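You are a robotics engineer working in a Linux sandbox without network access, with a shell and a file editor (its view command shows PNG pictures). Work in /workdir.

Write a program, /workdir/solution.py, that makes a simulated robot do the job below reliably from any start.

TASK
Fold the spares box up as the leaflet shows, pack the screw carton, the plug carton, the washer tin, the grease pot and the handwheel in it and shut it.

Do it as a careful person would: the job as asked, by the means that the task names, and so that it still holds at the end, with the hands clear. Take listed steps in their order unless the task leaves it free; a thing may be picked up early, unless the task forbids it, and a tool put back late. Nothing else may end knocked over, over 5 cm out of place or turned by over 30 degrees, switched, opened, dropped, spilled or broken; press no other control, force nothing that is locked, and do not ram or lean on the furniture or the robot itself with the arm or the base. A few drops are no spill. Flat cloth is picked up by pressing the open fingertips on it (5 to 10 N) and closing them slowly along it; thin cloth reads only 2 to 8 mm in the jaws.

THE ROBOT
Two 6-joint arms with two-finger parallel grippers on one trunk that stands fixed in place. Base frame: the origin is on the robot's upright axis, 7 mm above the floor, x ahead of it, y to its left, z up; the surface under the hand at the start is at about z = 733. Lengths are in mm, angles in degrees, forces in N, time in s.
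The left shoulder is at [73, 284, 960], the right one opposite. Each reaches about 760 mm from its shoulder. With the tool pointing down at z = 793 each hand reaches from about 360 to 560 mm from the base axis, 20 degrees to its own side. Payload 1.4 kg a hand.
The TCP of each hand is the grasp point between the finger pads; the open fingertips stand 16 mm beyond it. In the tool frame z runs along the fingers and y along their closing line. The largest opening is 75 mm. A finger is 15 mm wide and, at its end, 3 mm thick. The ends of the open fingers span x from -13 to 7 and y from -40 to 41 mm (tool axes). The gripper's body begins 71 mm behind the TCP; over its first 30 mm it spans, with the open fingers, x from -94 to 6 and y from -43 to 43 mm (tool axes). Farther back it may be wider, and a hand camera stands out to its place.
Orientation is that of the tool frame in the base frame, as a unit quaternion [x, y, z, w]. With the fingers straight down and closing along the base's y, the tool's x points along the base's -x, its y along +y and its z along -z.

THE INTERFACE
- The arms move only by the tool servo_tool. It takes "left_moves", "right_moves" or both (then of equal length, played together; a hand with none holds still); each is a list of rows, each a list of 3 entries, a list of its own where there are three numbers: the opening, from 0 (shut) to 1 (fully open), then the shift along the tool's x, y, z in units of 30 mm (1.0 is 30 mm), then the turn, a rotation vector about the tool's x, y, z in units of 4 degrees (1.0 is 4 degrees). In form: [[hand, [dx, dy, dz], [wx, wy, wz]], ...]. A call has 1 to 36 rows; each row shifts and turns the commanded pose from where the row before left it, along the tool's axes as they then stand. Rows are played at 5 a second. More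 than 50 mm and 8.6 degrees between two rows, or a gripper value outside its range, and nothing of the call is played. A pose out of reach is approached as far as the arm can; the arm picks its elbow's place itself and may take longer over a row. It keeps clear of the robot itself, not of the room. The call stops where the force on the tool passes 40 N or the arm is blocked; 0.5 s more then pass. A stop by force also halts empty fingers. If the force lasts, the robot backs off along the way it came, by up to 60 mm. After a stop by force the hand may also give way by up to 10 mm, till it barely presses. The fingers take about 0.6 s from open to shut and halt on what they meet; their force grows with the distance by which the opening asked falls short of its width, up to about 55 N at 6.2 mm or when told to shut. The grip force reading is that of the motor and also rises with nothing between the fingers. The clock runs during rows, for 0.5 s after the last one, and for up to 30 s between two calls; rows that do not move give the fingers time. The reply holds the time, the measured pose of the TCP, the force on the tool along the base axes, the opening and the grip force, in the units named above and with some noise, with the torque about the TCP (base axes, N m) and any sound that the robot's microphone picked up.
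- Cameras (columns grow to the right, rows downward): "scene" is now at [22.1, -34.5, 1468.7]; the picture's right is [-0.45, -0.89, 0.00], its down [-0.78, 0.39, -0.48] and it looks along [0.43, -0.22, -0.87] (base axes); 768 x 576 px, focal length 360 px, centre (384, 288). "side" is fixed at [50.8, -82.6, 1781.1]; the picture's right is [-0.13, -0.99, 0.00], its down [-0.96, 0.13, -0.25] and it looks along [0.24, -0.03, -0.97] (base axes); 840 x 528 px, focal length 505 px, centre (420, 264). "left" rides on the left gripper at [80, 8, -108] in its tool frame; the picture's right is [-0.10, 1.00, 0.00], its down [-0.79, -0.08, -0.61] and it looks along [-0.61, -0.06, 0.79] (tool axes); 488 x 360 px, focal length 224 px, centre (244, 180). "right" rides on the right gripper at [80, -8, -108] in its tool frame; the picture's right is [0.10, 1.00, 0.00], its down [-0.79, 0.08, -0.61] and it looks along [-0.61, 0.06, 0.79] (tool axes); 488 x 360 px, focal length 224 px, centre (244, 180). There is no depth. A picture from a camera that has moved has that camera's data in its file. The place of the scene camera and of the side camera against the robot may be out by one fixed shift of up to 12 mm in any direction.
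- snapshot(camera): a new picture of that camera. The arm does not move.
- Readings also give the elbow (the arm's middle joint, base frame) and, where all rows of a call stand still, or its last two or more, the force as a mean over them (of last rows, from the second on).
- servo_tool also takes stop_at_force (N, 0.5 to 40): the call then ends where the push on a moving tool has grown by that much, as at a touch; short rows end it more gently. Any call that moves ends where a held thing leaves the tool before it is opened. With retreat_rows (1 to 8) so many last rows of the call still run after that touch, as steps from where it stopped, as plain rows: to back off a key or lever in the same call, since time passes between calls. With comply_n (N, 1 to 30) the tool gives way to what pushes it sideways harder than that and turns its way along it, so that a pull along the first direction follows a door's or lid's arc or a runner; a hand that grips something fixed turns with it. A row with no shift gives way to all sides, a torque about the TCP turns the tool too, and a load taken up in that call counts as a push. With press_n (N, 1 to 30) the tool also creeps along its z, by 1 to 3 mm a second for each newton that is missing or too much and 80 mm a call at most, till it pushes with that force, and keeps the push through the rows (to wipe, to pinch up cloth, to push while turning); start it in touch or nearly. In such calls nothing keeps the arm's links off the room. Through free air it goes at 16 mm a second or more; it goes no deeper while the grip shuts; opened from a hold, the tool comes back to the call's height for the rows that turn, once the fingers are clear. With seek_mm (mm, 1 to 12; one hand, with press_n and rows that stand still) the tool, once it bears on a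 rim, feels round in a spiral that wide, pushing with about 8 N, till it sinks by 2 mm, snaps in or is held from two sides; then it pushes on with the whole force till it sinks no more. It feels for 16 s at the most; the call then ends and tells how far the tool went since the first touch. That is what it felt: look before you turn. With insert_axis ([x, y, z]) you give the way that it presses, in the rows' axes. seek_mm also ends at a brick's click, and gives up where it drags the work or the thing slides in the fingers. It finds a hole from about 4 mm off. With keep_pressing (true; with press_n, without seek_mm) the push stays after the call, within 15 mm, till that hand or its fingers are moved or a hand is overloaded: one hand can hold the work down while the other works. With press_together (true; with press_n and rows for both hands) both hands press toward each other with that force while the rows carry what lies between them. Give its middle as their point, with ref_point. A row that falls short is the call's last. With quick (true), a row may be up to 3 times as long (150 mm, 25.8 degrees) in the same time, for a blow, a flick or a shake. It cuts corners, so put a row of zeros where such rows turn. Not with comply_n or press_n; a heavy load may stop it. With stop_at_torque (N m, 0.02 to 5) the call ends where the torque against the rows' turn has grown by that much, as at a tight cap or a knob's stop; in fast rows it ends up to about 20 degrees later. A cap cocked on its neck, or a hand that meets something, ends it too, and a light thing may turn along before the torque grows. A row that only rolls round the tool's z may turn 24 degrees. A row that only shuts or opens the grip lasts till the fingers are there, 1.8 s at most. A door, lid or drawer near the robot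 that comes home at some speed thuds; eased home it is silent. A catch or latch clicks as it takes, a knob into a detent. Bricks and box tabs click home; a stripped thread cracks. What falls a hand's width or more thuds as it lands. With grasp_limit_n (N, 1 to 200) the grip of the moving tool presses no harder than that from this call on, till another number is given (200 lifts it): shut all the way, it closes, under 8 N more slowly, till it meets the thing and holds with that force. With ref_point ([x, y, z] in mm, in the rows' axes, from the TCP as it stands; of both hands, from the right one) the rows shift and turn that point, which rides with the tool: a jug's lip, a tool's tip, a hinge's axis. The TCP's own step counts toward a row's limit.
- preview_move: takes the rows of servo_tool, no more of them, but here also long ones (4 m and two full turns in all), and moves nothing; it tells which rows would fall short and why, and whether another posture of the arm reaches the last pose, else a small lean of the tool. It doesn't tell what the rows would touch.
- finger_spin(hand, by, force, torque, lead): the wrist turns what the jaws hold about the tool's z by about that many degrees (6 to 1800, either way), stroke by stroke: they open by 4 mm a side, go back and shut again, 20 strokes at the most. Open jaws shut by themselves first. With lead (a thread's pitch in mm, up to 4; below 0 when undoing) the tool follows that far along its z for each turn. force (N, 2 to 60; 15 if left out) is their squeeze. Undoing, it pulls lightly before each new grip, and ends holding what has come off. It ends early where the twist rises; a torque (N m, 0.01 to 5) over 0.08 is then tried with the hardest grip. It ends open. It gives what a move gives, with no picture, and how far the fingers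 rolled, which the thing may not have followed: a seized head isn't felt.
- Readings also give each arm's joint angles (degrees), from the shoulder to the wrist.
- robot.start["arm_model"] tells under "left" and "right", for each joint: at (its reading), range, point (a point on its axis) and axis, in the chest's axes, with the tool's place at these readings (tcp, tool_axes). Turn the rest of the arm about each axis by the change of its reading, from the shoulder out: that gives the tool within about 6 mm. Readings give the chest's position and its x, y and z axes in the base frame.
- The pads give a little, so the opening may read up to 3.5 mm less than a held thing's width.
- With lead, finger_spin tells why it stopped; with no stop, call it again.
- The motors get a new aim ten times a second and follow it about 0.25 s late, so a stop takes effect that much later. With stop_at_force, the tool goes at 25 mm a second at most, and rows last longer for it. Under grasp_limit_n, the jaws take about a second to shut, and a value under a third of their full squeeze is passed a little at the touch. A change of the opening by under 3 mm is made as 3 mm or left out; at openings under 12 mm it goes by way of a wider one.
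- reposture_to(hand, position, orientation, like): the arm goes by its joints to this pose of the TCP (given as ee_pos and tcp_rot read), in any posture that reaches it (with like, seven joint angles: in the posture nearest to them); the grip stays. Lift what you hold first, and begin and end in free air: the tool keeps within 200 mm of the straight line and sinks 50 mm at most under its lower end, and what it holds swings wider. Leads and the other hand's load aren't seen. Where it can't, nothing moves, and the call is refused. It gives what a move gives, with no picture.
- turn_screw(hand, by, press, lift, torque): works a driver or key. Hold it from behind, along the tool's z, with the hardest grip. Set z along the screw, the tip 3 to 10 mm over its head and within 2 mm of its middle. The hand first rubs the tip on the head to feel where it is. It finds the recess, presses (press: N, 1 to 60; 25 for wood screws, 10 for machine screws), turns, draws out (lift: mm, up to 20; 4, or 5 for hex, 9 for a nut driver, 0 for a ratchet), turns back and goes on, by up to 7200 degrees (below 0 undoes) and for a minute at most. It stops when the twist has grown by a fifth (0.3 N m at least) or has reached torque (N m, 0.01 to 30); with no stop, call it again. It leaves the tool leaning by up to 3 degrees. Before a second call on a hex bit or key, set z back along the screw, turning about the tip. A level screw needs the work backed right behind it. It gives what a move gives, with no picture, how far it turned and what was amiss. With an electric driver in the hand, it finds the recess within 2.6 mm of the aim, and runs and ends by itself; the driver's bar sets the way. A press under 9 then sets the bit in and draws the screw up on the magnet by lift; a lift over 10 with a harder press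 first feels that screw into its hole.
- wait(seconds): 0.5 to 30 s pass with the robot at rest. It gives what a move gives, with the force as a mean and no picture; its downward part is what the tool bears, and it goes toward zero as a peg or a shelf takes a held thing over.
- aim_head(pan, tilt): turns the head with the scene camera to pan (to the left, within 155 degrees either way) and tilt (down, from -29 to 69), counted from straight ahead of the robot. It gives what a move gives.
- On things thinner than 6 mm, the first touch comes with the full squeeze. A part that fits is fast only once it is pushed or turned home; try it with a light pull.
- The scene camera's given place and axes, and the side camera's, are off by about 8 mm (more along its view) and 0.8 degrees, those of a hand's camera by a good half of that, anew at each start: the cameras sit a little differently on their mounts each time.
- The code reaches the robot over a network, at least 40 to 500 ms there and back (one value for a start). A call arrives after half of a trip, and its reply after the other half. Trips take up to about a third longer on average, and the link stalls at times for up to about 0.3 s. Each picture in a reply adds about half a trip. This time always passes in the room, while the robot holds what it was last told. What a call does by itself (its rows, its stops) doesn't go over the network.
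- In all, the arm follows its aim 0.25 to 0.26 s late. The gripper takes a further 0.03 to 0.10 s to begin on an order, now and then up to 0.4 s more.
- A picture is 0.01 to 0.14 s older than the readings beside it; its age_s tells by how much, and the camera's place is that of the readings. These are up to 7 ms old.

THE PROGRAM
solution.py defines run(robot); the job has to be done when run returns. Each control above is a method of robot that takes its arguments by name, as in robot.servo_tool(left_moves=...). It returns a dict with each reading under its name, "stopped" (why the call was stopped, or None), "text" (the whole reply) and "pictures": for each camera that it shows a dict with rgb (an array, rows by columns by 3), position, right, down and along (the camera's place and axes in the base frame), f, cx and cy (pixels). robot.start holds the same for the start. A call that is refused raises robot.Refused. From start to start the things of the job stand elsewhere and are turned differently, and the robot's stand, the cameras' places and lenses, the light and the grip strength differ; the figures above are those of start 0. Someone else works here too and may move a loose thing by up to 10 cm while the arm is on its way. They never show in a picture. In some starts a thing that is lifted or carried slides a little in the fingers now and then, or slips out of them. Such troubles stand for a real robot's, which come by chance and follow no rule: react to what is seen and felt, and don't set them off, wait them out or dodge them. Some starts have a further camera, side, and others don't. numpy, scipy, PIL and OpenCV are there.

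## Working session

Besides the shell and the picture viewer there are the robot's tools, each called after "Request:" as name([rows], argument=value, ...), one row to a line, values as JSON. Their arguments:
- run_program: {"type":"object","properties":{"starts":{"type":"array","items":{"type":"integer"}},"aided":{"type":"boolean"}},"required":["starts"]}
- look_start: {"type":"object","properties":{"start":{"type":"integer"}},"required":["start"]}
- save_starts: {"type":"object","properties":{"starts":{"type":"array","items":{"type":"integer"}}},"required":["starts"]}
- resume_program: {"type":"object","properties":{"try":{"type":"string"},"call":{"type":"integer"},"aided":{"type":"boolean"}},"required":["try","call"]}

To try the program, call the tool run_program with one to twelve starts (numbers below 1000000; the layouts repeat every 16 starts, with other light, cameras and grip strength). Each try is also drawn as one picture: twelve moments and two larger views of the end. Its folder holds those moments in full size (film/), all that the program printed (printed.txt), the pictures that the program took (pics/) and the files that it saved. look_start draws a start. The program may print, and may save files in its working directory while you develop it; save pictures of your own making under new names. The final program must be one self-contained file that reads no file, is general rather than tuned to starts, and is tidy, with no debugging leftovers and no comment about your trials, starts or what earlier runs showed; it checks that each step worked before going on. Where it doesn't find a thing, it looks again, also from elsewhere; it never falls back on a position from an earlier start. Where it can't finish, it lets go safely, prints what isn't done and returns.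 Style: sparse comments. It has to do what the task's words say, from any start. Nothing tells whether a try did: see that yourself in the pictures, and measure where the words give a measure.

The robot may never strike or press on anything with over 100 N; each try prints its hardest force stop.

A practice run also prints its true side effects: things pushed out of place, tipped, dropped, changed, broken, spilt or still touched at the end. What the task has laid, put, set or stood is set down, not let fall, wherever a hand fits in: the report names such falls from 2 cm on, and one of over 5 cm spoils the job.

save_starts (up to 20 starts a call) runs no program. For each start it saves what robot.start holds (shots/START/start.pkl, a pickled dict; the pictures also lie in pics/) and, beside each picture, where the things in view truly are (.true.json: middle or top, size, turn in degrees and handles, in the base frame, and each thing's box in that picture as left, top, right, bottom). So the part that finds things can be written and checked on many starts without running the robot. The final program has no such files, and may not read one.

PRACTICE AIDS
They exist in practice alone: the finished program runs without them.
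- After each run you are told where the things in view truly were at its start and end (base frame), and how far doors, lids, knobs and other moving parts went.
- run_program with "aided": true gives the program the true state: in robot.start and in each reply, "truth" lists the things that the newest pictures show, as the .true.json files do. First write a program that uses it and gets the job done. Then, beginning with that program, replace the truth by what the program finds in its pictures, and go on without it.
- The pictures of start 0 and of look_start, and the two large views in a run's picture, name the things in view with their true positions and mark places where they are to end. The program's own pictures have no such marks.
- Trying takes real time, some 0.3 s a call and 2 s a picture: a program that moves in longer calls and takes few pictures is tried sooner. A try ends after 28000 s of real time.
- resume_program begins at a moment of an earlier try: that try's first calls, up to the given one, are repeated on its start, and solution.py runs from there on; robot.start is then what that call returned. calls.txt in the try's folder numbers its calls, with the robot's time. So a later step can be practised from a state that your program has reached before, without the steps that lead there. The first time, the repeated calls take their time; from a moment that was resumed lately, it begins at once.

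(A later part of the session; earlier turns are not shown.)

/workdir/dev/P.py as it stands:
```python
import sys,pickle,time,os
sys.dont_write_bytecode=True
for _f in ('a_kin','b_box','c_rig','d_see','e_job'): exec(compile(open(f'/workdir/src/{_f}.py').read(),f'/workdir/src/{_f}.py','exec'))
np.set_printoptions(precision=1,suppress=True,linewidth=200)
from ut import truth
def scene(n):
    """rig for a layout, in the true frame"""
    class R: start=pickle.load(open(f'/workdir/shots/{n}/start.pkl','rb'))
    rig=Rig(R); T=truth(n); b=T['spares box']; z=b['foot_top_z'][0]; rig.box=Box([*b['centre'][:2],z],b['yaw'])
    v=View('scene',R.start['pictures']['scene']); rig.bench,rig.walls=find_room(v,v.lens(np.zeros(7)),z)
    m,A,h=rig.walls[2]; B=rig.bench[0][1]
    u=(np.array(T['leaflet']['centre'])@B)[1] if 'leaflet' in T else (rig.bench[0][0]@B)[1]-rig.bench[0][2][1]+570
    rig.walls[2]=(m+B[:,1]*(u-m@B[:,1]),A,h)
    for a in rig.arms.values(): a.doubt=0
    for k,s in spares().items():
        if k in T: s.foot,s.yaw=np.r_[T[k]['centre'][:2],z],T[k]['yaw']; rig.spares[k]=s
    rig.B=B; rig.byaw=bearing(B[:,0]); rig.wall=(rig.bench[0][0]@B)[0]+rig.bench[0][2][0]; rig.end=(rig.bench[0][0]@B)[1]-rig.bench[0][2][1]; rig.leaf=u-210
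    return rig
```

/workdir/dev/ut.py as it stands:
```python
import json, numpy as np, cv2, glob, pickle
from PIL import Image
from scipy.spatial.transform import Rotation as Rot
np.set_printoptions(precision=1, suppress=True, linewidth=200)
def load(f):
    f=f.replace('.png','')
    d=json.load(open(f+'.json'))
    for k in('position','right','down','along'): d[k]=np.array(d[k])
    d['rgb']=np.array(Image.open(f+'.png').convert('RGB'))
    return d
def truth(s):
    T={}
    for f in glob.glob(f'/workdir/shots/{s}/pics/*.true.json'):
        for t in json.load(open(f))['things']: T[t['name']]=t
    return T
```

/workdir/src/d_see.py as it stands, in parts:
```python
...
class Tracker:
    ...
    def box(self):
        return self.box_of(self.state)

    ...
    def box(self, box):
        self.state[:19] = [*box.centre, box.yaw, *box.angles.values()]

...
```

```bash
cd /workdir/dev && cat > t2.py <<'EOF'
from P import *
for n in range(16):
    r=scene(n); S=r.spares
    print(n,'z%.0f yaw%.0f wall%.0f end%.0f leaf%.0f'%(r.box.centre[2],r.byaw,r.wall,r.end,r.leaf),' '.join('%s:%.0f(%.0f,%.0f)'%(k[0],np.hypot(*(s.foot[:2]-(60,-300))),r.wall-(s.foot@r.B)[0],(s.foot@r.B)[1]-r.end) for k,s in S.items()))
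EOF
python3 t2.py; cat ../src/d_see.py
```

```text
0 z733 yaw-2 wall686 end-595 leaf-235 s:273(354,229) p:180(441,327) w:405(220,222) g:190(438,239) h:523(105,195)
1 z734 yaw40 wall656 end-586 leaf-196 s:415(393,245) p:561(244,245) w:647(161,219) g:549(285,128) h:704(129,107)
2 z733 yaw6 wall709 end-457 leaf-97 s:381(323,291) p:360(319,175) w:485(195,202) g:339(404,352) h:530(167,291)
3 z743 yaw40 wall684 end-576 leaf-216 s:453(383,224) p:526(355,75) w:674(192,85) g:564(286,150) h:628(208,214)
4 z733 yaw48 wall612 end-673 leaf-313 s:656(150,306) p:517(318,227) w:652(189,189) g:585(284,142) h:480(399,156)
5 z747 yaw44 wall722 end-674 leaf-292 s:682(256,163) p:586(381,126) w:732(162,335) g:546(382,215) h:483(420,303)
6 z743 yaw46 wall615 end-765 leaf-405 s:428(411,306) p:469(422,217) w:604(223,296) g:612(331,103) h:688(182,184)
7 z737 yaw47 wall663 end-618 leaf-231 s:462(416,191) p:570(296,203) w:651(207,224) g:655(234,125) h:576(343,81)
8 z750 yaw50 wall625 end-669 leaf-262 s:490(348,274) p:577(344,93) w:588(244,279) g:395(421,383) h:618(242,193)
9 z749 yaw46 wall590 end-661 leaf-267 s:472(312,268) p:627(151,268) w:392(419,218) g:539(302,128) h:708(122,106)
10 z735 yaw46 wall584 end-585 leaf-242 s:628(209,28) p:702(64,228) w:553(224,189) g:542(296,49) h:444(350,157)
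11 z745 yaw44 wall580 end-746 leaf-366 s:642(263,67) p:584(212,255) w:576(277,156) g:484(328,247) h:424(406,237)
12 z741 yaw40 wall600 end-689 leaf-281 s:436(367,202) p:668(103,235) w:518(272,209) g:539(285,138) h:657(91,359)
13 z738 yaw51 wall584 end-678 leaf-283 s:522(295,250) p:546(312,160) w:705(101,251) g:665(207,103) h:633(172,264)
14 z736 yaw40 wall652 end-647 leaf-287 s:524(369,76) p:711(91,294) w:541(278,222) g:466(361,213) h:684(181,80)
15 z735 yaw48 wall615 end-744 leaf-384 s:690(246,80) p:604(209,355) w:477(364,295) g:614(261,195) h:701(121,308)


# ---------------------------------------------------------------- seeing

BENCH_HEIGHT = 740.0
MOUNTS = {"left": ((79.7, 8.1, -108.1), (-0.4974, -0.5472, 1.6015)), "right": ((80.7, -8.3, -107.3), (-0.5342, -0.4841, 1.4144))}
FINGER_OUTLINE = np.array([(9.8, 19, -48), (6, 7.5, -10.5), (6, 2.7, 16), (6, 0, 16), (-7, 0, 16), (-40, -0.3, -34)])


def rim_samples():
    """Points along the edges of each panel, the way out of the panel there, and whether that edge is a cut one."""
    rows = []
    for index, (_, _, _, flat) in enumerate(PANELS.values()):
        for a, b in zip(flat, np.roll(flat, -1, 0)):
            out = unit(np.cross(b - a, Z))
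            out *= np.sign(out @ (a - flat.mean(0)))
            for point in np.linspace(a, b, 2 * int(np.linalg.norm(b - a) / 7) + 1)[1::2]:
                cut = all(cv2.pointPolygonTest(np.float32(other[3][:, :2]), tuple((point + out)[:2]), False) < 0 for other in PANELS.values())
                rows.append((index, point, out, cut))
    return [np.array(column) for column in zip(*rows)]


RIM_PANEL, RIM_POINT, RIM_OUT, RIM_CUT = rim_samples()


def rim(box):
    """The rim's points in the room, with the ways out and the panels' normals."""
    shifts, turns = (np.array(part)[RIM_PANEL] for part in zip(*map(box.pose, PANELS)))
    return shifts + np.einsum("nij,nj->ni", turns, RIM_POINT), np.einsum("nij,nj->ni", turns, RIM_OUT), turns[..., 2]


class Lens:
    def __init__(self, place, axes, f, centre):
        self.place, self.axes, self.f, self.centre = place, axes, f, centre

    def pixels(self, points):
        seen = (points - self.place) @ self.axes
        return np.clip(seen[..., :2] * self.f / np.maximum(seen[..., 2:], 1.0), -2e4, 2e4) + self.centre

    def on_level(self, pixels, z):
        rays = (pixels - self.centre) / self.f @ self.axes.T[:2] + self.axes[:, 2]
        return self.place + rays * (z - self.place[2]) / np.minimum(rays[..., 2:], -0.05)

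    def edges(self, points, alongs, outs):
        """The pixels of points on edges, and the edges' normals in the picture."""
        at = self.pixels(points)
        normals = unit(self.pixels(points + alongs) - at)[:, ::-1] * (-1, 1)
        return at, normals * np.sign(((self.pixels(points + outs) - at) * normals).sum(1))[:, None]


def sample(image, pixels):
    return map_coordinates(image, [pixels[..., 1], pixels[..., 0]], np.float32, order=1)


def across(image, at, normals, offsets):
    return sample(image, at[:, None] + normals[:, None] * np.reshape(offsets, (-1, 1)))


class View:
    """A picture with its colours sorted. The green of the bench tells the camera's colour cast."""

    def __init__(self, camera, picture, q=None, cast=None):
        self.camera, self.picture, self.q, self.mount = camera, picture, q, np.zeros(3)
        self.rgb = cv2.GaussianBlur(np.float32(picture["rgb"]), (0, 0), 0.8)
        r, g, b = np.moveaxis(self.rgb, 2, 0)
        warm, golden = (r - g) / (r + g + 8), (g - b) / (g + b + 8)
        bench = (warm < -0.025) & (golden > 0.02)
        if bench.sum() > (500 if cast is None else 5000):
            cast = np.median([warm[bench], golden[bench]], 1) - (-0.095, 0.04)
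        self.cast = cast
        self.warm, self.golden = np.subtract([warm, golden], np.reshape((0.02, 0.06) if cast is None else cast, (2, 1, 1)))
        self.ruddy = r - g
        self.card = (np.abs(self.warm - 0.095) < 0.05) & (np.abs(self.golden - 0.135) < 0.08)
        self.green = (self.warm < -0.045) & (self.golden > -0.04)
        level = np.median(np.r_[g[self.green | self.card], 90])
        self.pale = (np.abs(self.warm + 0.005) < 0.04) & (g > 1.05 * level)
        self.dark = self.rgb.max(2) < 0.6 * level
        self.kind = np.float32(self.card) - (self.green | self.pale)

    def lens(self, errors):
        """The errors are the camera's turn, that of its focal length in percent, and those of what carries it."""
        picture = self.picture
        if self.camera == "scene":
            place = picture["position"] + errors[4:]
            axes = turned(errors[:3]) @ Rot.from_matrix(np.transpose([picture[key] for key in ("right", "down", "along")])).as_matrix()
        else:
            p, R = Build(self.camera, errors[4:]).pose(self.q)
            place = p + R @ (MOUNTS[self.camera][0] + self.mount)
            axes = R @ turned(errors[:3]) @ Rot.from_rotvec(MOUNTS[self.camera][1]).as_matrix()
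        return Lens(place, axes, picture["f"] * (1 + errors[3] / 100), np.array([picture["cx"], picture["cy"]]) - 0.5)

    def cover(self, lens, box):
        mask = np.zeros(self.card.shape, np.uint8)
        for name in PANELS:
            cv2.fillPoly(mask, [np.int32(lens.pixels(box.outline(name)).round())], 1)
        return mask

    def skyline(self, lens, box):
        """Which of the rim's points lie on the box's outline, with their pixels and normals."""
        points, outs, faces = rim(box)
        alongs = np.cross(outs, faces)
        aside = np.cross(alongs, points - lens.place)
        aside *= np.sign((aside * outs).sum(1))[:, None]
        lift = np.sign((aside * faces).sum(1))[:, None] * CARD / 2
        at, normals = lens.edges(points + lift * faces, alongs, unit(aside))
        free = across(self.cover(lens, box), at, normals, (2, 5, 8)).max(1) == 0
        free &= (at > 3).all(1) & (at < 2 * lens.centre - 3).all(1)
        return free, at[free], normals[free]

    def card_edges(self, at, normals, reach):
        """How far along each normal the card ends; nan where it doesn't."""
        offsets = np.arange(-reach - 3, reach + 3.1, 0.5)
        kind, ruddy = (across(image, at, normals, offsets) for image in (self.kind, self.ruddy))
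        drop = ruddy[:, 4:-8] - ruddy[:, 8:-4]
        score = drop * (kind[:, :-12] > 0.5) * (kind[:, 12:] < -0.5) * (1 - 0.5 * np.abs(offsets[6:-6]) / reach)
        rows, k = np.arange(len(at)), score[:, 1:-1].argmax(1) + 1
        before, peak, after = drop[rows, k - 1], drop[rows, k], drop[rows, k + 1]
        found = (score[rows, k] > 3) & (peak >= np.maximum(before, after))
        return np.where(found, offsets[k + 6] + 0.25 * (before - after) / np.minimum(before - 2 * peak + after, -1e-6), np.nan)


def mount_error(view):
    """How far a hand's camera sits from its nominal place, from the outline of the open fingers."""
    corners = FINGER_OUTLINE + Y * OPEN / 2
    points, alongs = [], []
    for side, (a, b, count) in product((1, -1), zip(corners, corners[1:], (12, 8, 3, 3, 12))):
        points += list(np.linspace(a, b, count + 2)[1:-1] * (1, side, 1))
        alongs += [unit(b - a) * (side, 1, side)] * count
    points, picture = np.array(points), view.picture
    place, turn = MOUNTS[view.camera]
    lens = Lens(place, Rot.from_rotvec(turn).as_matrix(), picture["f"], np.array([picture["cx"], picture["cy"]]) - 0.5)
    normals = unit(lens.pixels(points + alongs) - lens.pixels(points))[:, ::-1] * (-1, 1)
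    slopes = np.gradient(view.rgb[..., :2].max(2))[::-1]

    def contrast(pixels):
        return sum(sample(slope, pixels) * normals[:, k] for k, slope in enumerate(slopes))

    shifts = np.array(list(product(np.arange(-16.5, 17, 1.5), repeat=3)))
    shift = shifts[np.tanh(contrast(lens.pixels(points - shifts[:, None])) / 4).mean(1).argmax()]
    for reach in (4, 2.5, 2):
        tried = lens.pixels(points - shift) + np.multiply.outer(np.arange(-reach, reach + 0.1, 0.25), normals)
        edges = tried[contrast(tried).argmax(0), np.arange(len(points))]
        shift = least_squares(lambda s: ((lens.pixels(points - s) - edges) * normals).sum(1), shift, loss="soft_l1", f_scale=0.4).x
    return shift


class Tracker:
    """A Kalman filter over the box's place and angles and the errors of the cameras and arms."""

    PARTS = {"place": np.r_[0:4], "angles": np.r_[4:19], "scene": np.r_[19:26], "left": np.r_[26:50], "right": np.r_[50:74]}
    PLAY = np.array([0.1, 0.15, 0.2, 0.4, 0.3, 0.3])
    HAND = np.r_[0.5, 0.5, 0.5, 1, 0.6, 1.5, 1.5, 5, 1.5, 5, PLAY, 12, 6, 6, 0.8, 0.8, 2, 2, 2]

    def __init__(self, box):
        self.state = np.zeros(74)
        self.spread = np.diag(np.r_[12, 12, 8, 2, 0, np.full(14, 0.4), 0.6, 0.6, 0.6, 1, 6, 6, 8, self.HAND, self.HAND] ** 2)
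        self.postures = dict.fromkeys(HANDS, 0.0)
        self.box = box

    @staticmethod
    def box_of(state):
        return Box(state[:3], state[3], zip(PANELS, state[4:19]))

    @property
    def box(self):
        return self.box_of(self.state)

    @box.setter
    def box(self, box):
        self.state[:19] = [*box.centre, box.yaw, *box.angles.values()]

    def lens(self, view):
        return view.lens(self.state[self.PARTS[view.camera]])

    def build(self, hand):
        return Build(hand, self.state[self.PARTS[hand][4:]])

    def doubt(self, shift=0.0, turn=0.0, angles=()):
        more = np.r_[shift, shift, 0, turn, [dict(angles).get(name, 0) for name in PANELS]]
        self.spread[:19, :19] += np.diag(more ** 2)

    def loosen(self, hand, q):
        """What is known of the joints' play fades as the arm moves."""
        kept = np.exp(-np.linalg.norm(q - self.postures[hand]) / 60)
        play = self.PARTS[hand][10:16]
        self.state[play] *= kept
        self.spread[play] *= kept
        self.spread[:, play] *= kept
        self.spread[play, play] += (1 - kept ** 2) * self.PLAY ** 2
        self.postures[hand] = q

    def update(self, view):
        """Fits the box's outline to a picture. Returns how many points of it agree."""
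        def outline(state):
            return view.lens(state[self.PARTS[view.camera]]).pixels(rim(self.box_of(state))[0])

        if view.camera in HANDS:
            self.loosen(view.camera, view.q)
        state, first = self.state, outline(self.state)
        slopes = np.zeros((*first.shape, len(state)))
        for k in np.r_[0:19, self.PARTS[view.camera]]:
            slopes[..., k] = (outline(state + 0.05 * np.eye(len(state))[k]) - first) / 0.05
        for reach in (45, 30, 20, 13, 8, 5, 3, 2):
            lens, box = view.lens(state[self.PARTS[view.camera]]), self.box_of(state)
            free, at, normals = view.skyline(lens, box)
            J = np.einsum("ni,nik->nk", normals, slopes[free])
            unsure = 3 * np.sqrt(np.einsum("nk,nk->n", J @ self.spread, J)) + 4
            if reach > 1.5 * unsure.max(initial=4):
                continue
            off = view.card_edges(at, normals, reach)
            misfit = off + J @ (state - self.state)
            found = np.abs(misfit) < 1.5 * unsure
            J, misfit, left = J[found], misfit[found], off[found]
            for _ in range(6):
                noise = (0.5 + reach / 8) ** 2 * (1 + (4 * left / reach) ** 2) ** (1 if reach > 5 else 2)
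                gain = np.linalg.solve(J @ self.spread @ J.T + np.diag(noise), J @ self.spread).T
                left = misfit - J @ gain @ misfit
            state = self.state + gain @ misfit
        agreeing = int((np.abs(left) < 0.8).sum())
        if agreeing < max(10, 0.6 * len(left)):
            return 0
        self.state, self.spread = state, self.spread - gain @ J @ self.spread
        self.spread = (self.spread + self.spread.T) / 2
        return agreeing


class Plan:
    """A picture redrawn from above, as if all of it lay at one height."""

    def __init__(self, view, lens, middle, size, step, yaw=0.0):
        ticks = np.arange(-size / 2, size / 2 + step / 2, step)
        self.view, self.step = view, step
        self.points = middle + ticks[:, None, None] * heading(yaw + 90) + ticks[:, None] * heading(yaw)
        self.pixels = np.float32(lens.pixels(self.points))

    def of(self, image):
        return cv2.remap(np.float32(image), self.pixels, None, cv2.INTER_LINEAR)

    def stencil(self, polygons, reach):
        n = int(reach / self.step)
        fine = np.zeros((8 * n + 4,) * 2, np.float32)
        for polygon in polygons:
            cv2.fillPoly(fine, [np.int32(polygon[:, :2] * 4 / self.step + 4 * n + 2)], 1)
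        return cv2.resize(fine, (2 * n + 1,) * 2, interpolation=cv2.INTER_AREA)

    def best(self, scores):
        k = np.unravel_index(scores.argmax(), scores.shape)
        return scores[k], self.points[k]


def slid(image, stencil):
    return cv2.filter2D(image, -1, stencil, borderType=cv2.BORDER_CONSTANT)


def find_blank(view, z):
    """A tracker for the flat blank, or None."""
    plan = Plan(view, view.lens(np.zeros(7)), np.array([400, 0, z]), 1200, 4)
    card, other = plan.of(view.card), plan.of(view.kind < 0)
    found = []
    for yaw in range(0, 360, 3):
        shape = plan.stencil([Box(0 * Z, yaw).outline(name) for name in PANELS], 400)
        border = cv2.dilate(shape, np.ones((9, 9))) - shape
        found.append((*plan.best(slid(card, shape - 2 * border) - 3 * slid(other, shape)), yaw))
    trackers = [Tracker(Box(centre, wrap(yaw))) for _, centre, yaw in sorted(found, key=lambda each: -each[0])[:6]]
    counts = [tracker.update(view) for tracker in trackers]
    return trackers[np.argmax(counts)] if max(counts) > 60 else None


def find_room(view, lens, z):
    """The bench, and the walls and the leaflet that stand at it, as blocks."""
    plan = Plan(view, lens, np.array([300, 0, z]), 1600, 3)
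    green = cv2.morphologyEx(np.uint8(plan.of(view.green & (view.rgb[..., 1] > 35)) > 0.5), cv2.MORPH_OPEN, np.ones((5, 5)))
    border = plan.points[green > cv2.erode(green, np.ones((3, 3)))]

    def bounds(yaw):
        points = border @ rot(Z, yaw)
        low, high = np.percentile(points, (1.5, 98.5), axis=0)
        return (np.minimum(np.abs(points - low), np.abs(points - high))[:, :2] < 4).sum(), low, high

    yaw = max(np.arange(-20, 70, 0.5), key=lambda yaw: bounds(yaw)[0])
    axes, (_, low, high) = rot(Z, yaw), bounds(yaw)
    along = np.arange(low[1] + 80, high[1], 3.0)
    strip = np.stack(np.broadcast_arrays(high[0] - np.array([[95], [102], [109]]), along, z), -1) @ axes.T
    bare = np.cumsum(sample(np.float32(view.green) + 0.7 * (view.kind >= 0), lens.pixels(strip)).mean(0))
    edge = along[30 + np.argmax(2 * bare[30:-60] - bare[:-90] - bare[90:] - np.arange(len(bare) - 90) / 20)]
    return [block(0 * Z, axes, low - 40 * Z, high + 300 * Y)], [
        block(0 * Z, axes, (high[0], -2e3, 0), (2e3, 2e3, 2e3)), block(0 * Z, axes, (-500, low[1], 0), (2e3, -2e3, 2e3)),
        block(axes @ (high[0] - 121, edge, z), axes @ rot(Y, 22.2), 0 * Z, (50, 420, 319))]


class Spare:
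    """A thing to be packed. It shows its colour between two depths below its top, and may have a mark in the middle."""

    def __init__(self, size, depths, colour, mark=None):
        self.size, self.depths, self.colour, self.mark = np.array(size, float), depths, colour, mark
        self.round = size[0] == size[1]
        self.foot, self.yaw = None, 0.0

    def block(self):
        half = self.size * (0.45 if self.round else 0.5)
        return block(self.foot, rot(Z, self.yaw), half * (-1, -1, 0), (*half[:2], self.size[2]))

    def outline(self, yaw):
        if self.round:
            return np.array([heading(deg) for deg in range(0, 360, 20)]) * self.size[0] / 2
        return np.array([(-1, -1, 0), (1, -1, 0), (1, 1, 0), (-1, 1, 0)]) * self.size / 2 @ rot(Z, yaw).T

    def find(self, view, lens, near, size, walls=()):
        """Looks for it on a square round a point of what it stands on. Returns its foot and yaw, or None."""
        top = near + self.size[2] * Z
        for size, step, turn in ((size, 2, 15), (24, 1, 2)):
            plan = Plan(view, lens, top, size + 110, step)
            own = cv2.morphologyEx(plan.of(self.colour(view)), cv2.MORPH_CLOSE, np.ones((9 // step | 1,) * 2))
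            weight = np.float32((np.abs(plan.points - top).max(2) < size / 2) & (block_gaps(plan.points, 10, walls) > 0))
            if self.mark:
                weight *= np.minimum(8 * cv2.blur(plan.of(self.mark(view)), (16 // step + 1,) * 2), 1)
            found = []
            for yaw in (0,) if self.round else range(0, 180, turn):
                rims = lens.on_level(lens.pixels(np.vstack([top + self.outline(yaw) - depth * Z for depth in self.depths])), top[2])
                shape = plan.stencil([cv2.convexHull(np.float32(rims - top)[:, :2].copy())[:, 0]], 70)
                ring = cv2.dilate(shape, np.ones((12 // step + 1,) * 2)) - shape
                found.append((*plan.best(weight * slid(own, shape / shape.sum() - ring / ring.sum())), yaw))
            score, top, yaw = max(found, key=lambda each: each[0])
        self.score = score
        return (top - self.size[2] * Z, yaw) if score > 0.45 else None


def spares():
    return {
        "screw carton": Spare((68, 44, 22), (0, 22), lambda view: view.golden < -0.1),
        "plug carton": Spare((54, 40, 22), (0, 22), lambda view: (view.golden > 0.3) & (view.warm < 0.25)),
        "washer tin": Spare((46, 46, 20), (0, 0), lambda view: view.pale),
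        "grease pot": Spare((40, 40, 24), (0, 8), lambda view: view.warm > 0.25),
        "handwheel": Spare((46, 46, 24), (12, 24), lambda view: view.dark, lambda view: view.golden > 0.17),
    }


class Eyes:
    """Keeps the rig's knowledge of the box, the spares and its own arms up to date."""

    def __init__(self, rig):
        self.rig, self.tracker = rig, None
        self.casts, self.mounts = {}, {hand: [] for hand in HANDS}

    def view(self, camera):
        reply = self.rig.robot.wait(seconds=0.5)
        view = View(camera, self.rig.robot.snapshot(camera=camera)["pictures"][camera], cast=self.casts.get(camera))
        self.casts[camera] = view.cast
        if camera in HANDS:
            arm, mounts = self.rig.arms[camera], self.mounts[camera]
            arm.read(reply)
            if len(mounts) < 7 and arm.opening > OPEN - 1:
                mounts.append(mount_error(view))
            view.q, view.mount = arm.posture(), np.median(mounts, 0)
        return view

    def fit(self, view):
        self.tracker.box = self.rig.box
        agreeing = self.tracker.update(view)
        self.rig.box = self.tracker.box
        for hand, arm in self.rig.arms.items():
            arm.build = self.tracker.build(hand)
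        return agreeing

    def track(self, *cameras):
        return sum(self.fit(self.view(camera)) for camera in cameras)

    def survey(self):
        rig = self.rig
        for pan, tilt in ((-5, 62), (15, 66), (-25, 55)):
            rig.robot.aim_head(pan=pan, tilt=tilt)
            view = self.view("scene")
            rig.bench, rig.walls = find_room(view, view.lens(np.zeros(7)), BENCH_HEIGHT)
            for hand in HANDS:
                rig.park(hand)
            self.tracker = find_blank(self.view("scene"), BENCH_HEIGHT)
            if self.tracker:
                rig.box = self.tracker.box
                return self.look_round()
        raise Failed("the flat box is not to be seen")

    def look_round(self):
        rig, view = self.rig, self.view("scene")
        self.fit(view)
        lens, z = self.tracker.lens(view), rig.box.centre[2]
        rig.bench, rig.walls = find_room(view, lens, z)
        for name, spare in spares().items():
            found = spare.find(view, lens, np.array([480, -80, z]), 760, rig.walls)
            if found:
                spare.foot, spare.yaw = found
                rig.spares[name] = spare

    def lookouts(self, hands, targets, count=150):
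        """Free postures from which a hand's camera sees one of these points."""
        rng, options = np.random.default_rng(0), []
        for hand, target, _ in product(hands, targets, range(count)):
            R = leaning(*rng.uniform(0, (360, 360, 38)))
            sight = R @ (-0.45, 0, 0.89)
            if sight[2] < -0.65:
                options.append(Option(hand, [Step(target - sight * rng.uniform(230, 330), R, OPEN, np.array(MOUNTS[hand][0]))]))
        return [option for option in self.rig.rate(options, alone=False) if option.merit > -10]

    def calibrate(self, hand):
        rig, arm = self.rig, self.rig.arms[hand]
        targets = [rig.box.at(x, y, 0) for x, y in ((-90, -120), (90, -120), (100, 100), (0, -100))]
        steps = [option.steps[0] for option in self.lookouts([hand], targets)]
        goals = np.array([arm.joints(step.p - step.R @ step.at, step.R) for step in steps]).reshape(-1, 6)
        visited, good = [], 0
        while good < 6:
            if len(visited) >= min(len(goals), 14):
                raise Failed(f"the {hand} camera does not find the box")
            novelty = np.linalg.norm(goals[:, None] - visited, axis=2).min(1) if visited else -np.abs(goals - goals.mean(0)).sum(1)
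            visited.append(goals[novelty.argmax()])
            with suppress(Failed):
                rig.go(hand, visited[-1], OPEN)
                good += self.track(hand) > 25
        rig.park(hand)
        arm.doubt = 0.0
```

```bash
cd /workdir/src; wc -l *.py; cat mk.sh; cat a_kin.py b_box.py
```

```text
   159 a_kin.py
    76 b_box.py
   310 c_rig.py
   418 d_see.py
   234 e_job.py
   154 old_job.py
    73 x1.py
    28 x2.py
    34 x3.py
    86 x4.py
     9 x5.py
    24 x6.py
    69 x7.py
    59 x7a.py
    99 x7b.py
    94 x7c.py
    22 x8.py
    13 x9.py
    18 x_lib.py
   119 x_practice.py
  2098 total
# usage: mk.sh experiment.py [state.pkl]
cd /workdir/src; cat a_kin.py b_box.py c_rig.py d_see.py e_job.py x_practice.py $1 > ../solution.py
python3 -c "
import sys,zlib,base64
print('STATE =',repr(base64.b85encode(zlib.compress(open('/workdir/runs/'+sys.argv[1],'rb').read())) if len(sys.argv)>1 else None))" $2 >> ../solution.py
python3 -m py_compile ../solution.py; rm -rf ../__pycache__
"""Folds the spares box, packs the five spares in it and shuts it. Lengths in mm, angles in degrees."""
from contextlib import contextmanager, suppress
from itertools import product

import cv2
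import numpy as np
from scipy.ndimage import map_coordinates
from scipy.optimize import least_squares
from scipy.sparse.csgraph import dijkstra
from scipy.spatial.transform import Rotation as Rot


class Failed(Exception):
    """A step could not be done."""


# ---------------------------------------------------------------- kinematics

HANDS = ("left", "right")
SIDE = {"left": 1.0, "right": -1.0}
OTHER = {"left": "right", "right": "left"}
X, Y, Z = np.eye(3)
DOWN = np.diag([-1.0, 1.0, -1.0])
TIP = 16.0 * Z
OPEN = 75.0
Q_LOW = np.array([-148.0, -88, 20, -88, 2, -118])
Q_HIGH = np.array([173.0, 118, 175, 88, 178, 118])


def unit(v):
    return v / np.maximum(np.linalg.norm(v, axis=-1, keepdims=True), 1e-9)


def rot(axis, deg):
    x, y, z = axis
    K, angle = np.array([[0, -z, y], [z, 0, -x], [-y, x, 0]]), np.radians(deg)[..., None, None]
    return np.eye(3) + np.sin(angle) * K + (1 - np.cos(angle)) * (K @ K)


def turned(vector):
    return Rot.from_rotvec(vector, degrees=True).as_matrix()


def heading(deg):
    return np.array([np.cos(np.radians(deg)), np.sin(np.radians(deg)), 0.0])


def bearing(v):
    return np.degrees(np.arctan2(v[1], v[0]))


def wrap(deg, period=360.0):
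    return (deg + period / 2) % period - period / 2


def leaning(yaw, toward=0.0, lean=0.0):
    """The tool down and turned by yaw, its fingers then swung toward a bearing."""
    return rot(heading(toward - 90), lean) @ rot(Z, yaw) @ DOWN


def ik(hand, p, R):
    """Joint angles for poses of the TCP; the elbow's is out of range where the arm is too short."""
    s = SIDE[hand]
    w = p - 166.2 * R[..., 2] - 44.0 * R[..., 0] - (60.0, 300.0 * s, 960.0)
    pan = np.arctan2(w[..., 1], w[..., 0])
    L = rot(Z, -np.degrees(pan)) @ R
    swing = np.arcsin(np.clip(L[..., 1, 2], -1, 1))
    dip = np.pi / 2 - np.arctan2(L[..., 0, 2], -L[..., 2, 2])
    roll = np.arctan2(L[..., 1, 0], L[..., 1, 1])
    r = np.hypot(w[..., 0], w[..., 1]) - 20.0 - 74.0 * np.cos(dip)
    h = w[..., 2] + 74.0 * np.sin(dip)
    upper, fore, kink = 264.0, np.hypot(245.0, 60.0), np.arctan2(60.0, 245.0)
    stretch = (r * r + h * h - upper ** 2 - fore ** 2) / (2 * upper * fore)
    bend = np.arccos(np.clip(stretch, -1, 1))
    q2 = np.arctan2(r, h) - np.arctan2(fore * np.sin(bend), upper + fore * np.cos(bend))
    q3 = bend + kink - np.maximum(stretch - 1, 0)
    return np.degrees(np.stack([-s * pan, q2, q3, dip - q2 - q3 + np.pi / 2, np.pi / 2 + s * swing, -s * roll], -1))


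def frames(hand, q):
    """Points on the six joint axes, the axes, and the pose of the TCP."""
    s = SIDE[hand]
    R = rot(Z, -s * q[..., 0])
    points = [0 * R[..., 0] + (60.0, 300.0 * s, 960.0)]
    axes = [-s * R[..., 2]] + [R[..., 1]] * 3
    for link, turn in (((20.0, 0, 0), q[..., 1]), ((0, 0, 264.0), q[..., 2] - 90), ((245.0, 0, 60.0), q[..., 3])):
        points.append(points[-1] + R @ link)
        R = R @ rot(Y, turn)
    points += [points[-1] + 74.0 * R[..., 0]] * 2
    axes.append(s * R[..., 2])
    R = R @ rot(Z, s * (q[..., 4] - 90))
    axes.append(-s * R[..., 0])
    R = R @ rot(X, -s * q[..., 5]) @ np.array([[0, 0, 1.0], [0, 1, 0], [-1, 0, 0]])
    return np.stack(points, -2), np.stack(axes, -2), points[-1] + R @ (44.0, 0, 166.2), R


def sag(hand, q):
    """How far the links' weight bends the arm beyond its readings."""
    points, axes, p, R = frames(hand, q)
    centres = np.concatenate([(points[..., 1:4, :] + points[..., 2:5, :]) / 2, (p + R @ (-44, 0, -120))[..., None, :]], -2)
    levers = np.cross(centres[..., None, :, :] - points[..., None, :], axes[..., None, :])[..., 2]
    borne = np.arange(6)[:, None] < (2, 3, 4, 6)
    return (levers * borne) @ (1.4, 1.0, 0.45, 1.0) * np.array([0, 1, 1, 8, 8, 8]) / 1000


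# Balls (x, y, z, radius) in the tool frame that cover a finger, and the gripper with its camera.
FINGER_BALLS = np.array([(1, 1.5, 11, 5), (0, 3, 0, 6), (-11, 3, 0, 6), (-2, 5, -16, 8), (-20, 5, -16, 8),
                         (-4, 8, -34, 10), (-30, 8, -34, 10), (-2, 14, -54, 12), (-34, 14, -62, 13),
                         (-59, 9, -51, 14), (-85, 15, -62, 12)], float)
BODY_BALLS = np.array([(x, y, -83, 14 if y else 19) for x in (-10, -44, -79) for y in (-30, 0, 30)]
                      + [(-44, 0, -115, 32), (-43, 0, -160, 34), (10, 8, -116, 12), (46, 8, -118, 16), (85, 8, -121, 18)], float)
PADS = 14


def arm_balls(hand, q, width, shift=0 * Z):
    """Centres and radii of the balls that cover an arm in each posture; the first PADS are the fingers' ends."""
    points, axes, p, R = frames(hand, q)
    fingers = np.repeat(FINGER_BALLS, 2, 0)
    sign = np.resize([1.0, -1.0], len(fingers))
    fingers[:, 1] *= sign
    tool = np.vstack([fingers, BODY_BALLS * (1, SIDE[hand], 1, 1)])
    spread = np.r_[sign, np.zeros(len(BODY_BALLS))] * np.reshape(width, (-1, 1)) / 2
    centres = [p[:, None] + (tool[:, :3] + shift + spread[..., None] * Y) @ R.transpose(0, 2, 1)]
    links = [(points[:, 4] + SIDE[hand] * axes[:, 4] * d, 37) for d in (22, 70)]
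    links += [(points[:, 3], 46), ((points[:, 3] + points[:, 4]) / 2 + SIDE[hand] * axes[:, 4] * 55, 30)]
    links += [(points[:, 3] + (points[:, 2] - points[:, 3]) * t, 34 + 12 * t) for t in np.linspace(0.15, 1, 7)]
    links += [(points[:, 2] + (points[:, 1] - points[:, 2]) * t, 42) for t in (0.15, 0.3, 0.45, 0.6)]
    centres += [c[:, None] for c, _ in links]
    return np.concatenate(centres, 1), np.r_[tool[:, 3], [r for _, r in links]]


def block(origin, axes, low, high):
    low, high = np.minimum(low, high), np.maximum(low, high)
    return origin + axes @ (low + high) / 2, axes, (high - low) / 2


def block_gaps(centres, radii, blocks):
    """Each ball's gap to the nearest block, as far as it is under 80."""
    radii = np.broadcast_to(radii, centres.shape[:-1])
    gaps, heights = np.full(radii.shape, 80.0), centres[..., 2] - radii
    for middle, axes, half in blocks:
        near = heights - gaps < middle[2] + np.abs(axes[2]) @ half
        d = np.abs((centres[near] - middle) @ axes) - half
        out = np.maximum(d, 0)
        deep = np.maximum(np.maximum(d[:, 0], d[:, 1]), d[:, 2])
        gaps[near] = np.minimum(gaps[near], np.sqrt(np.einsum("ni,ni->n", out, out)) + np.minimum(deep, 0) - radii[near])
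    return gaps


def ball_gaps(a, b, radii):
    """The gap between two arms for each pair of their postures."""
    u, v = a.reshape(-1, 3), b.reshape(-1, 3)
    d = np.sqrt(np.maximum((u * u).sum(1)[:, None] + (v * v).sum(1) - 2 * u @ v.T, 0))
    return ((d.reshape(len(a), len(radii), len(b), len(radii)) - radii).min(3) - radii[:, None]).min(1)


TRUNK = [block(0 * Z, np.eye(3), low, high) for low, high in (
    ((-65, -410, 792), (164, 410, 856)), ((-70, -45, 0), (45, 45, 1500)),
    ((-20, 225, 850), (125, 375, 1050)), ((-20, -225, 850), (125, -375, 1050)))]

# ---------------------------------------------------------------- the box

CARD = 3.0


def blank_panels():
    """For each panel: its parent, a point of its crease, the way out from the parent and its outline when flat."""
    def band(x0, y0, x1, y1):
        return [(-x0, y0), (x0, y0), (x1, y1), (-x1, y1)]

    panels = {
        "base": (None, (0, 0), 0, band(101.5, -91.5, 101.5, 91.5)),
        "front wall": ("base", (0, -91.5), -90, band(101.5, -91.5, 101.5, -140.8)),
        "wall top": ("front wall", (0, -140.8), -90, band(97, -140.8, 97, -147.4)),
        "inner wall": ("wall top", (0, -147.4), -90, band(97, -147.4, 97, -192)),
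        "back wall": ("base", (0, 91.5), 90, band(101.5, 91.5, 101.5, 140.5)),
        "lid": ("back wall", (0, 140.5), 90, band(96.5, 140.5, 96.5, 315.5)),
        "lid flap": ("lid", (0, 315.5), 90, band(92, 315.5, 80, 357.5)),
    }
    for name, s in (("left", -1), ("right", 1)):
        def mirrored(points, t=1):
            return [(s * x, t * y) for x, y in points]

        panels[name + " side"] = ("base", (101.5 * s, 0), 90 - 90 * s, mirrored([(101.5, -88), (150.5, -88), (150.5, 88), (101.5, 88)]))
        panels[name + " lid wing"] = ("lid", (96.5 * s, 228), 90 - 90 * s, mirrored(
            [(96.5, 146), (111, 155), (123, 167), (132, 180.5), (138, 194), (138, 295.5), (96.5, 309.5)]))
        for end, t in (("front", -1), ("back", 1)):
            panels[f"{name} {end} ear"] = (name + " side", (126.5 * s, 88 * t), 90 * t, mirrored(
                [(104, 88), (148.6, 88), (148.6, 127), (139, 146), (104, 146)], t))
    return {name: (parent, np.array([*at, CARD / 2]), way, np.c_[outline, np.full(len(outline), CARD / 2)])
            for name, (parent, at, way, outline) in panels.items()}


PANELS = blank_panels()


class Box:
    """The place of the box and the angles of its creases. Its x points to the right side, its y to the back."""

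    def __init__(self, centre, yaw, angles=None):
        self.centre, self.yaw, self.axes = np.array(centre, float), yaw, rot(Z, yaw)
        self.angles = dict(angles or dict.fromkeys(PANELS, 0.0))

    def moved(self, centre, yaw):
        return Box(centre, yaw, self.angles)

    def folded(self, angles):
        return Box(self.centre, self.yaw, {**self.angles, **angles})

    def at(self, x, y, z):
        return self.centre + self.axes @ (x, y, z)

    def pose(self, name):
        """Shift and turn that take a panel from the flat drawing to where it is."""
        parent, pivot, way, _ = PANELS[name]
        if parent is None:
            return self.centre, self.axes
        o, M = self.pose(parent)
        turn = rot(heading(way - 90), self.angles[name])
        return o + M @ (pivot - turn @ pivot), M @ turn

    def crease(self, name):
        """A crease's middle and axes: x out of the parent panel, y along the crease, z to the inside of the box."""
        parent, pivot, way, _ = PANELS[name]
        o, M = self.pose(parent)
        return o + M @ pivot, M @ rot(Z, way)

    def outline(self, name):
        o, M = self.pose(name)
        return o + PANELS[name][3] @ M.T

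    def blocks(self, without=()):
        return [block(*self.pose(name), flat.min(0) - Z * CARD / 2, flat.max(0) + Z * CARD / 2)
                for name, (_, _, _, flat) in PANELS.items() if name not in without]
```

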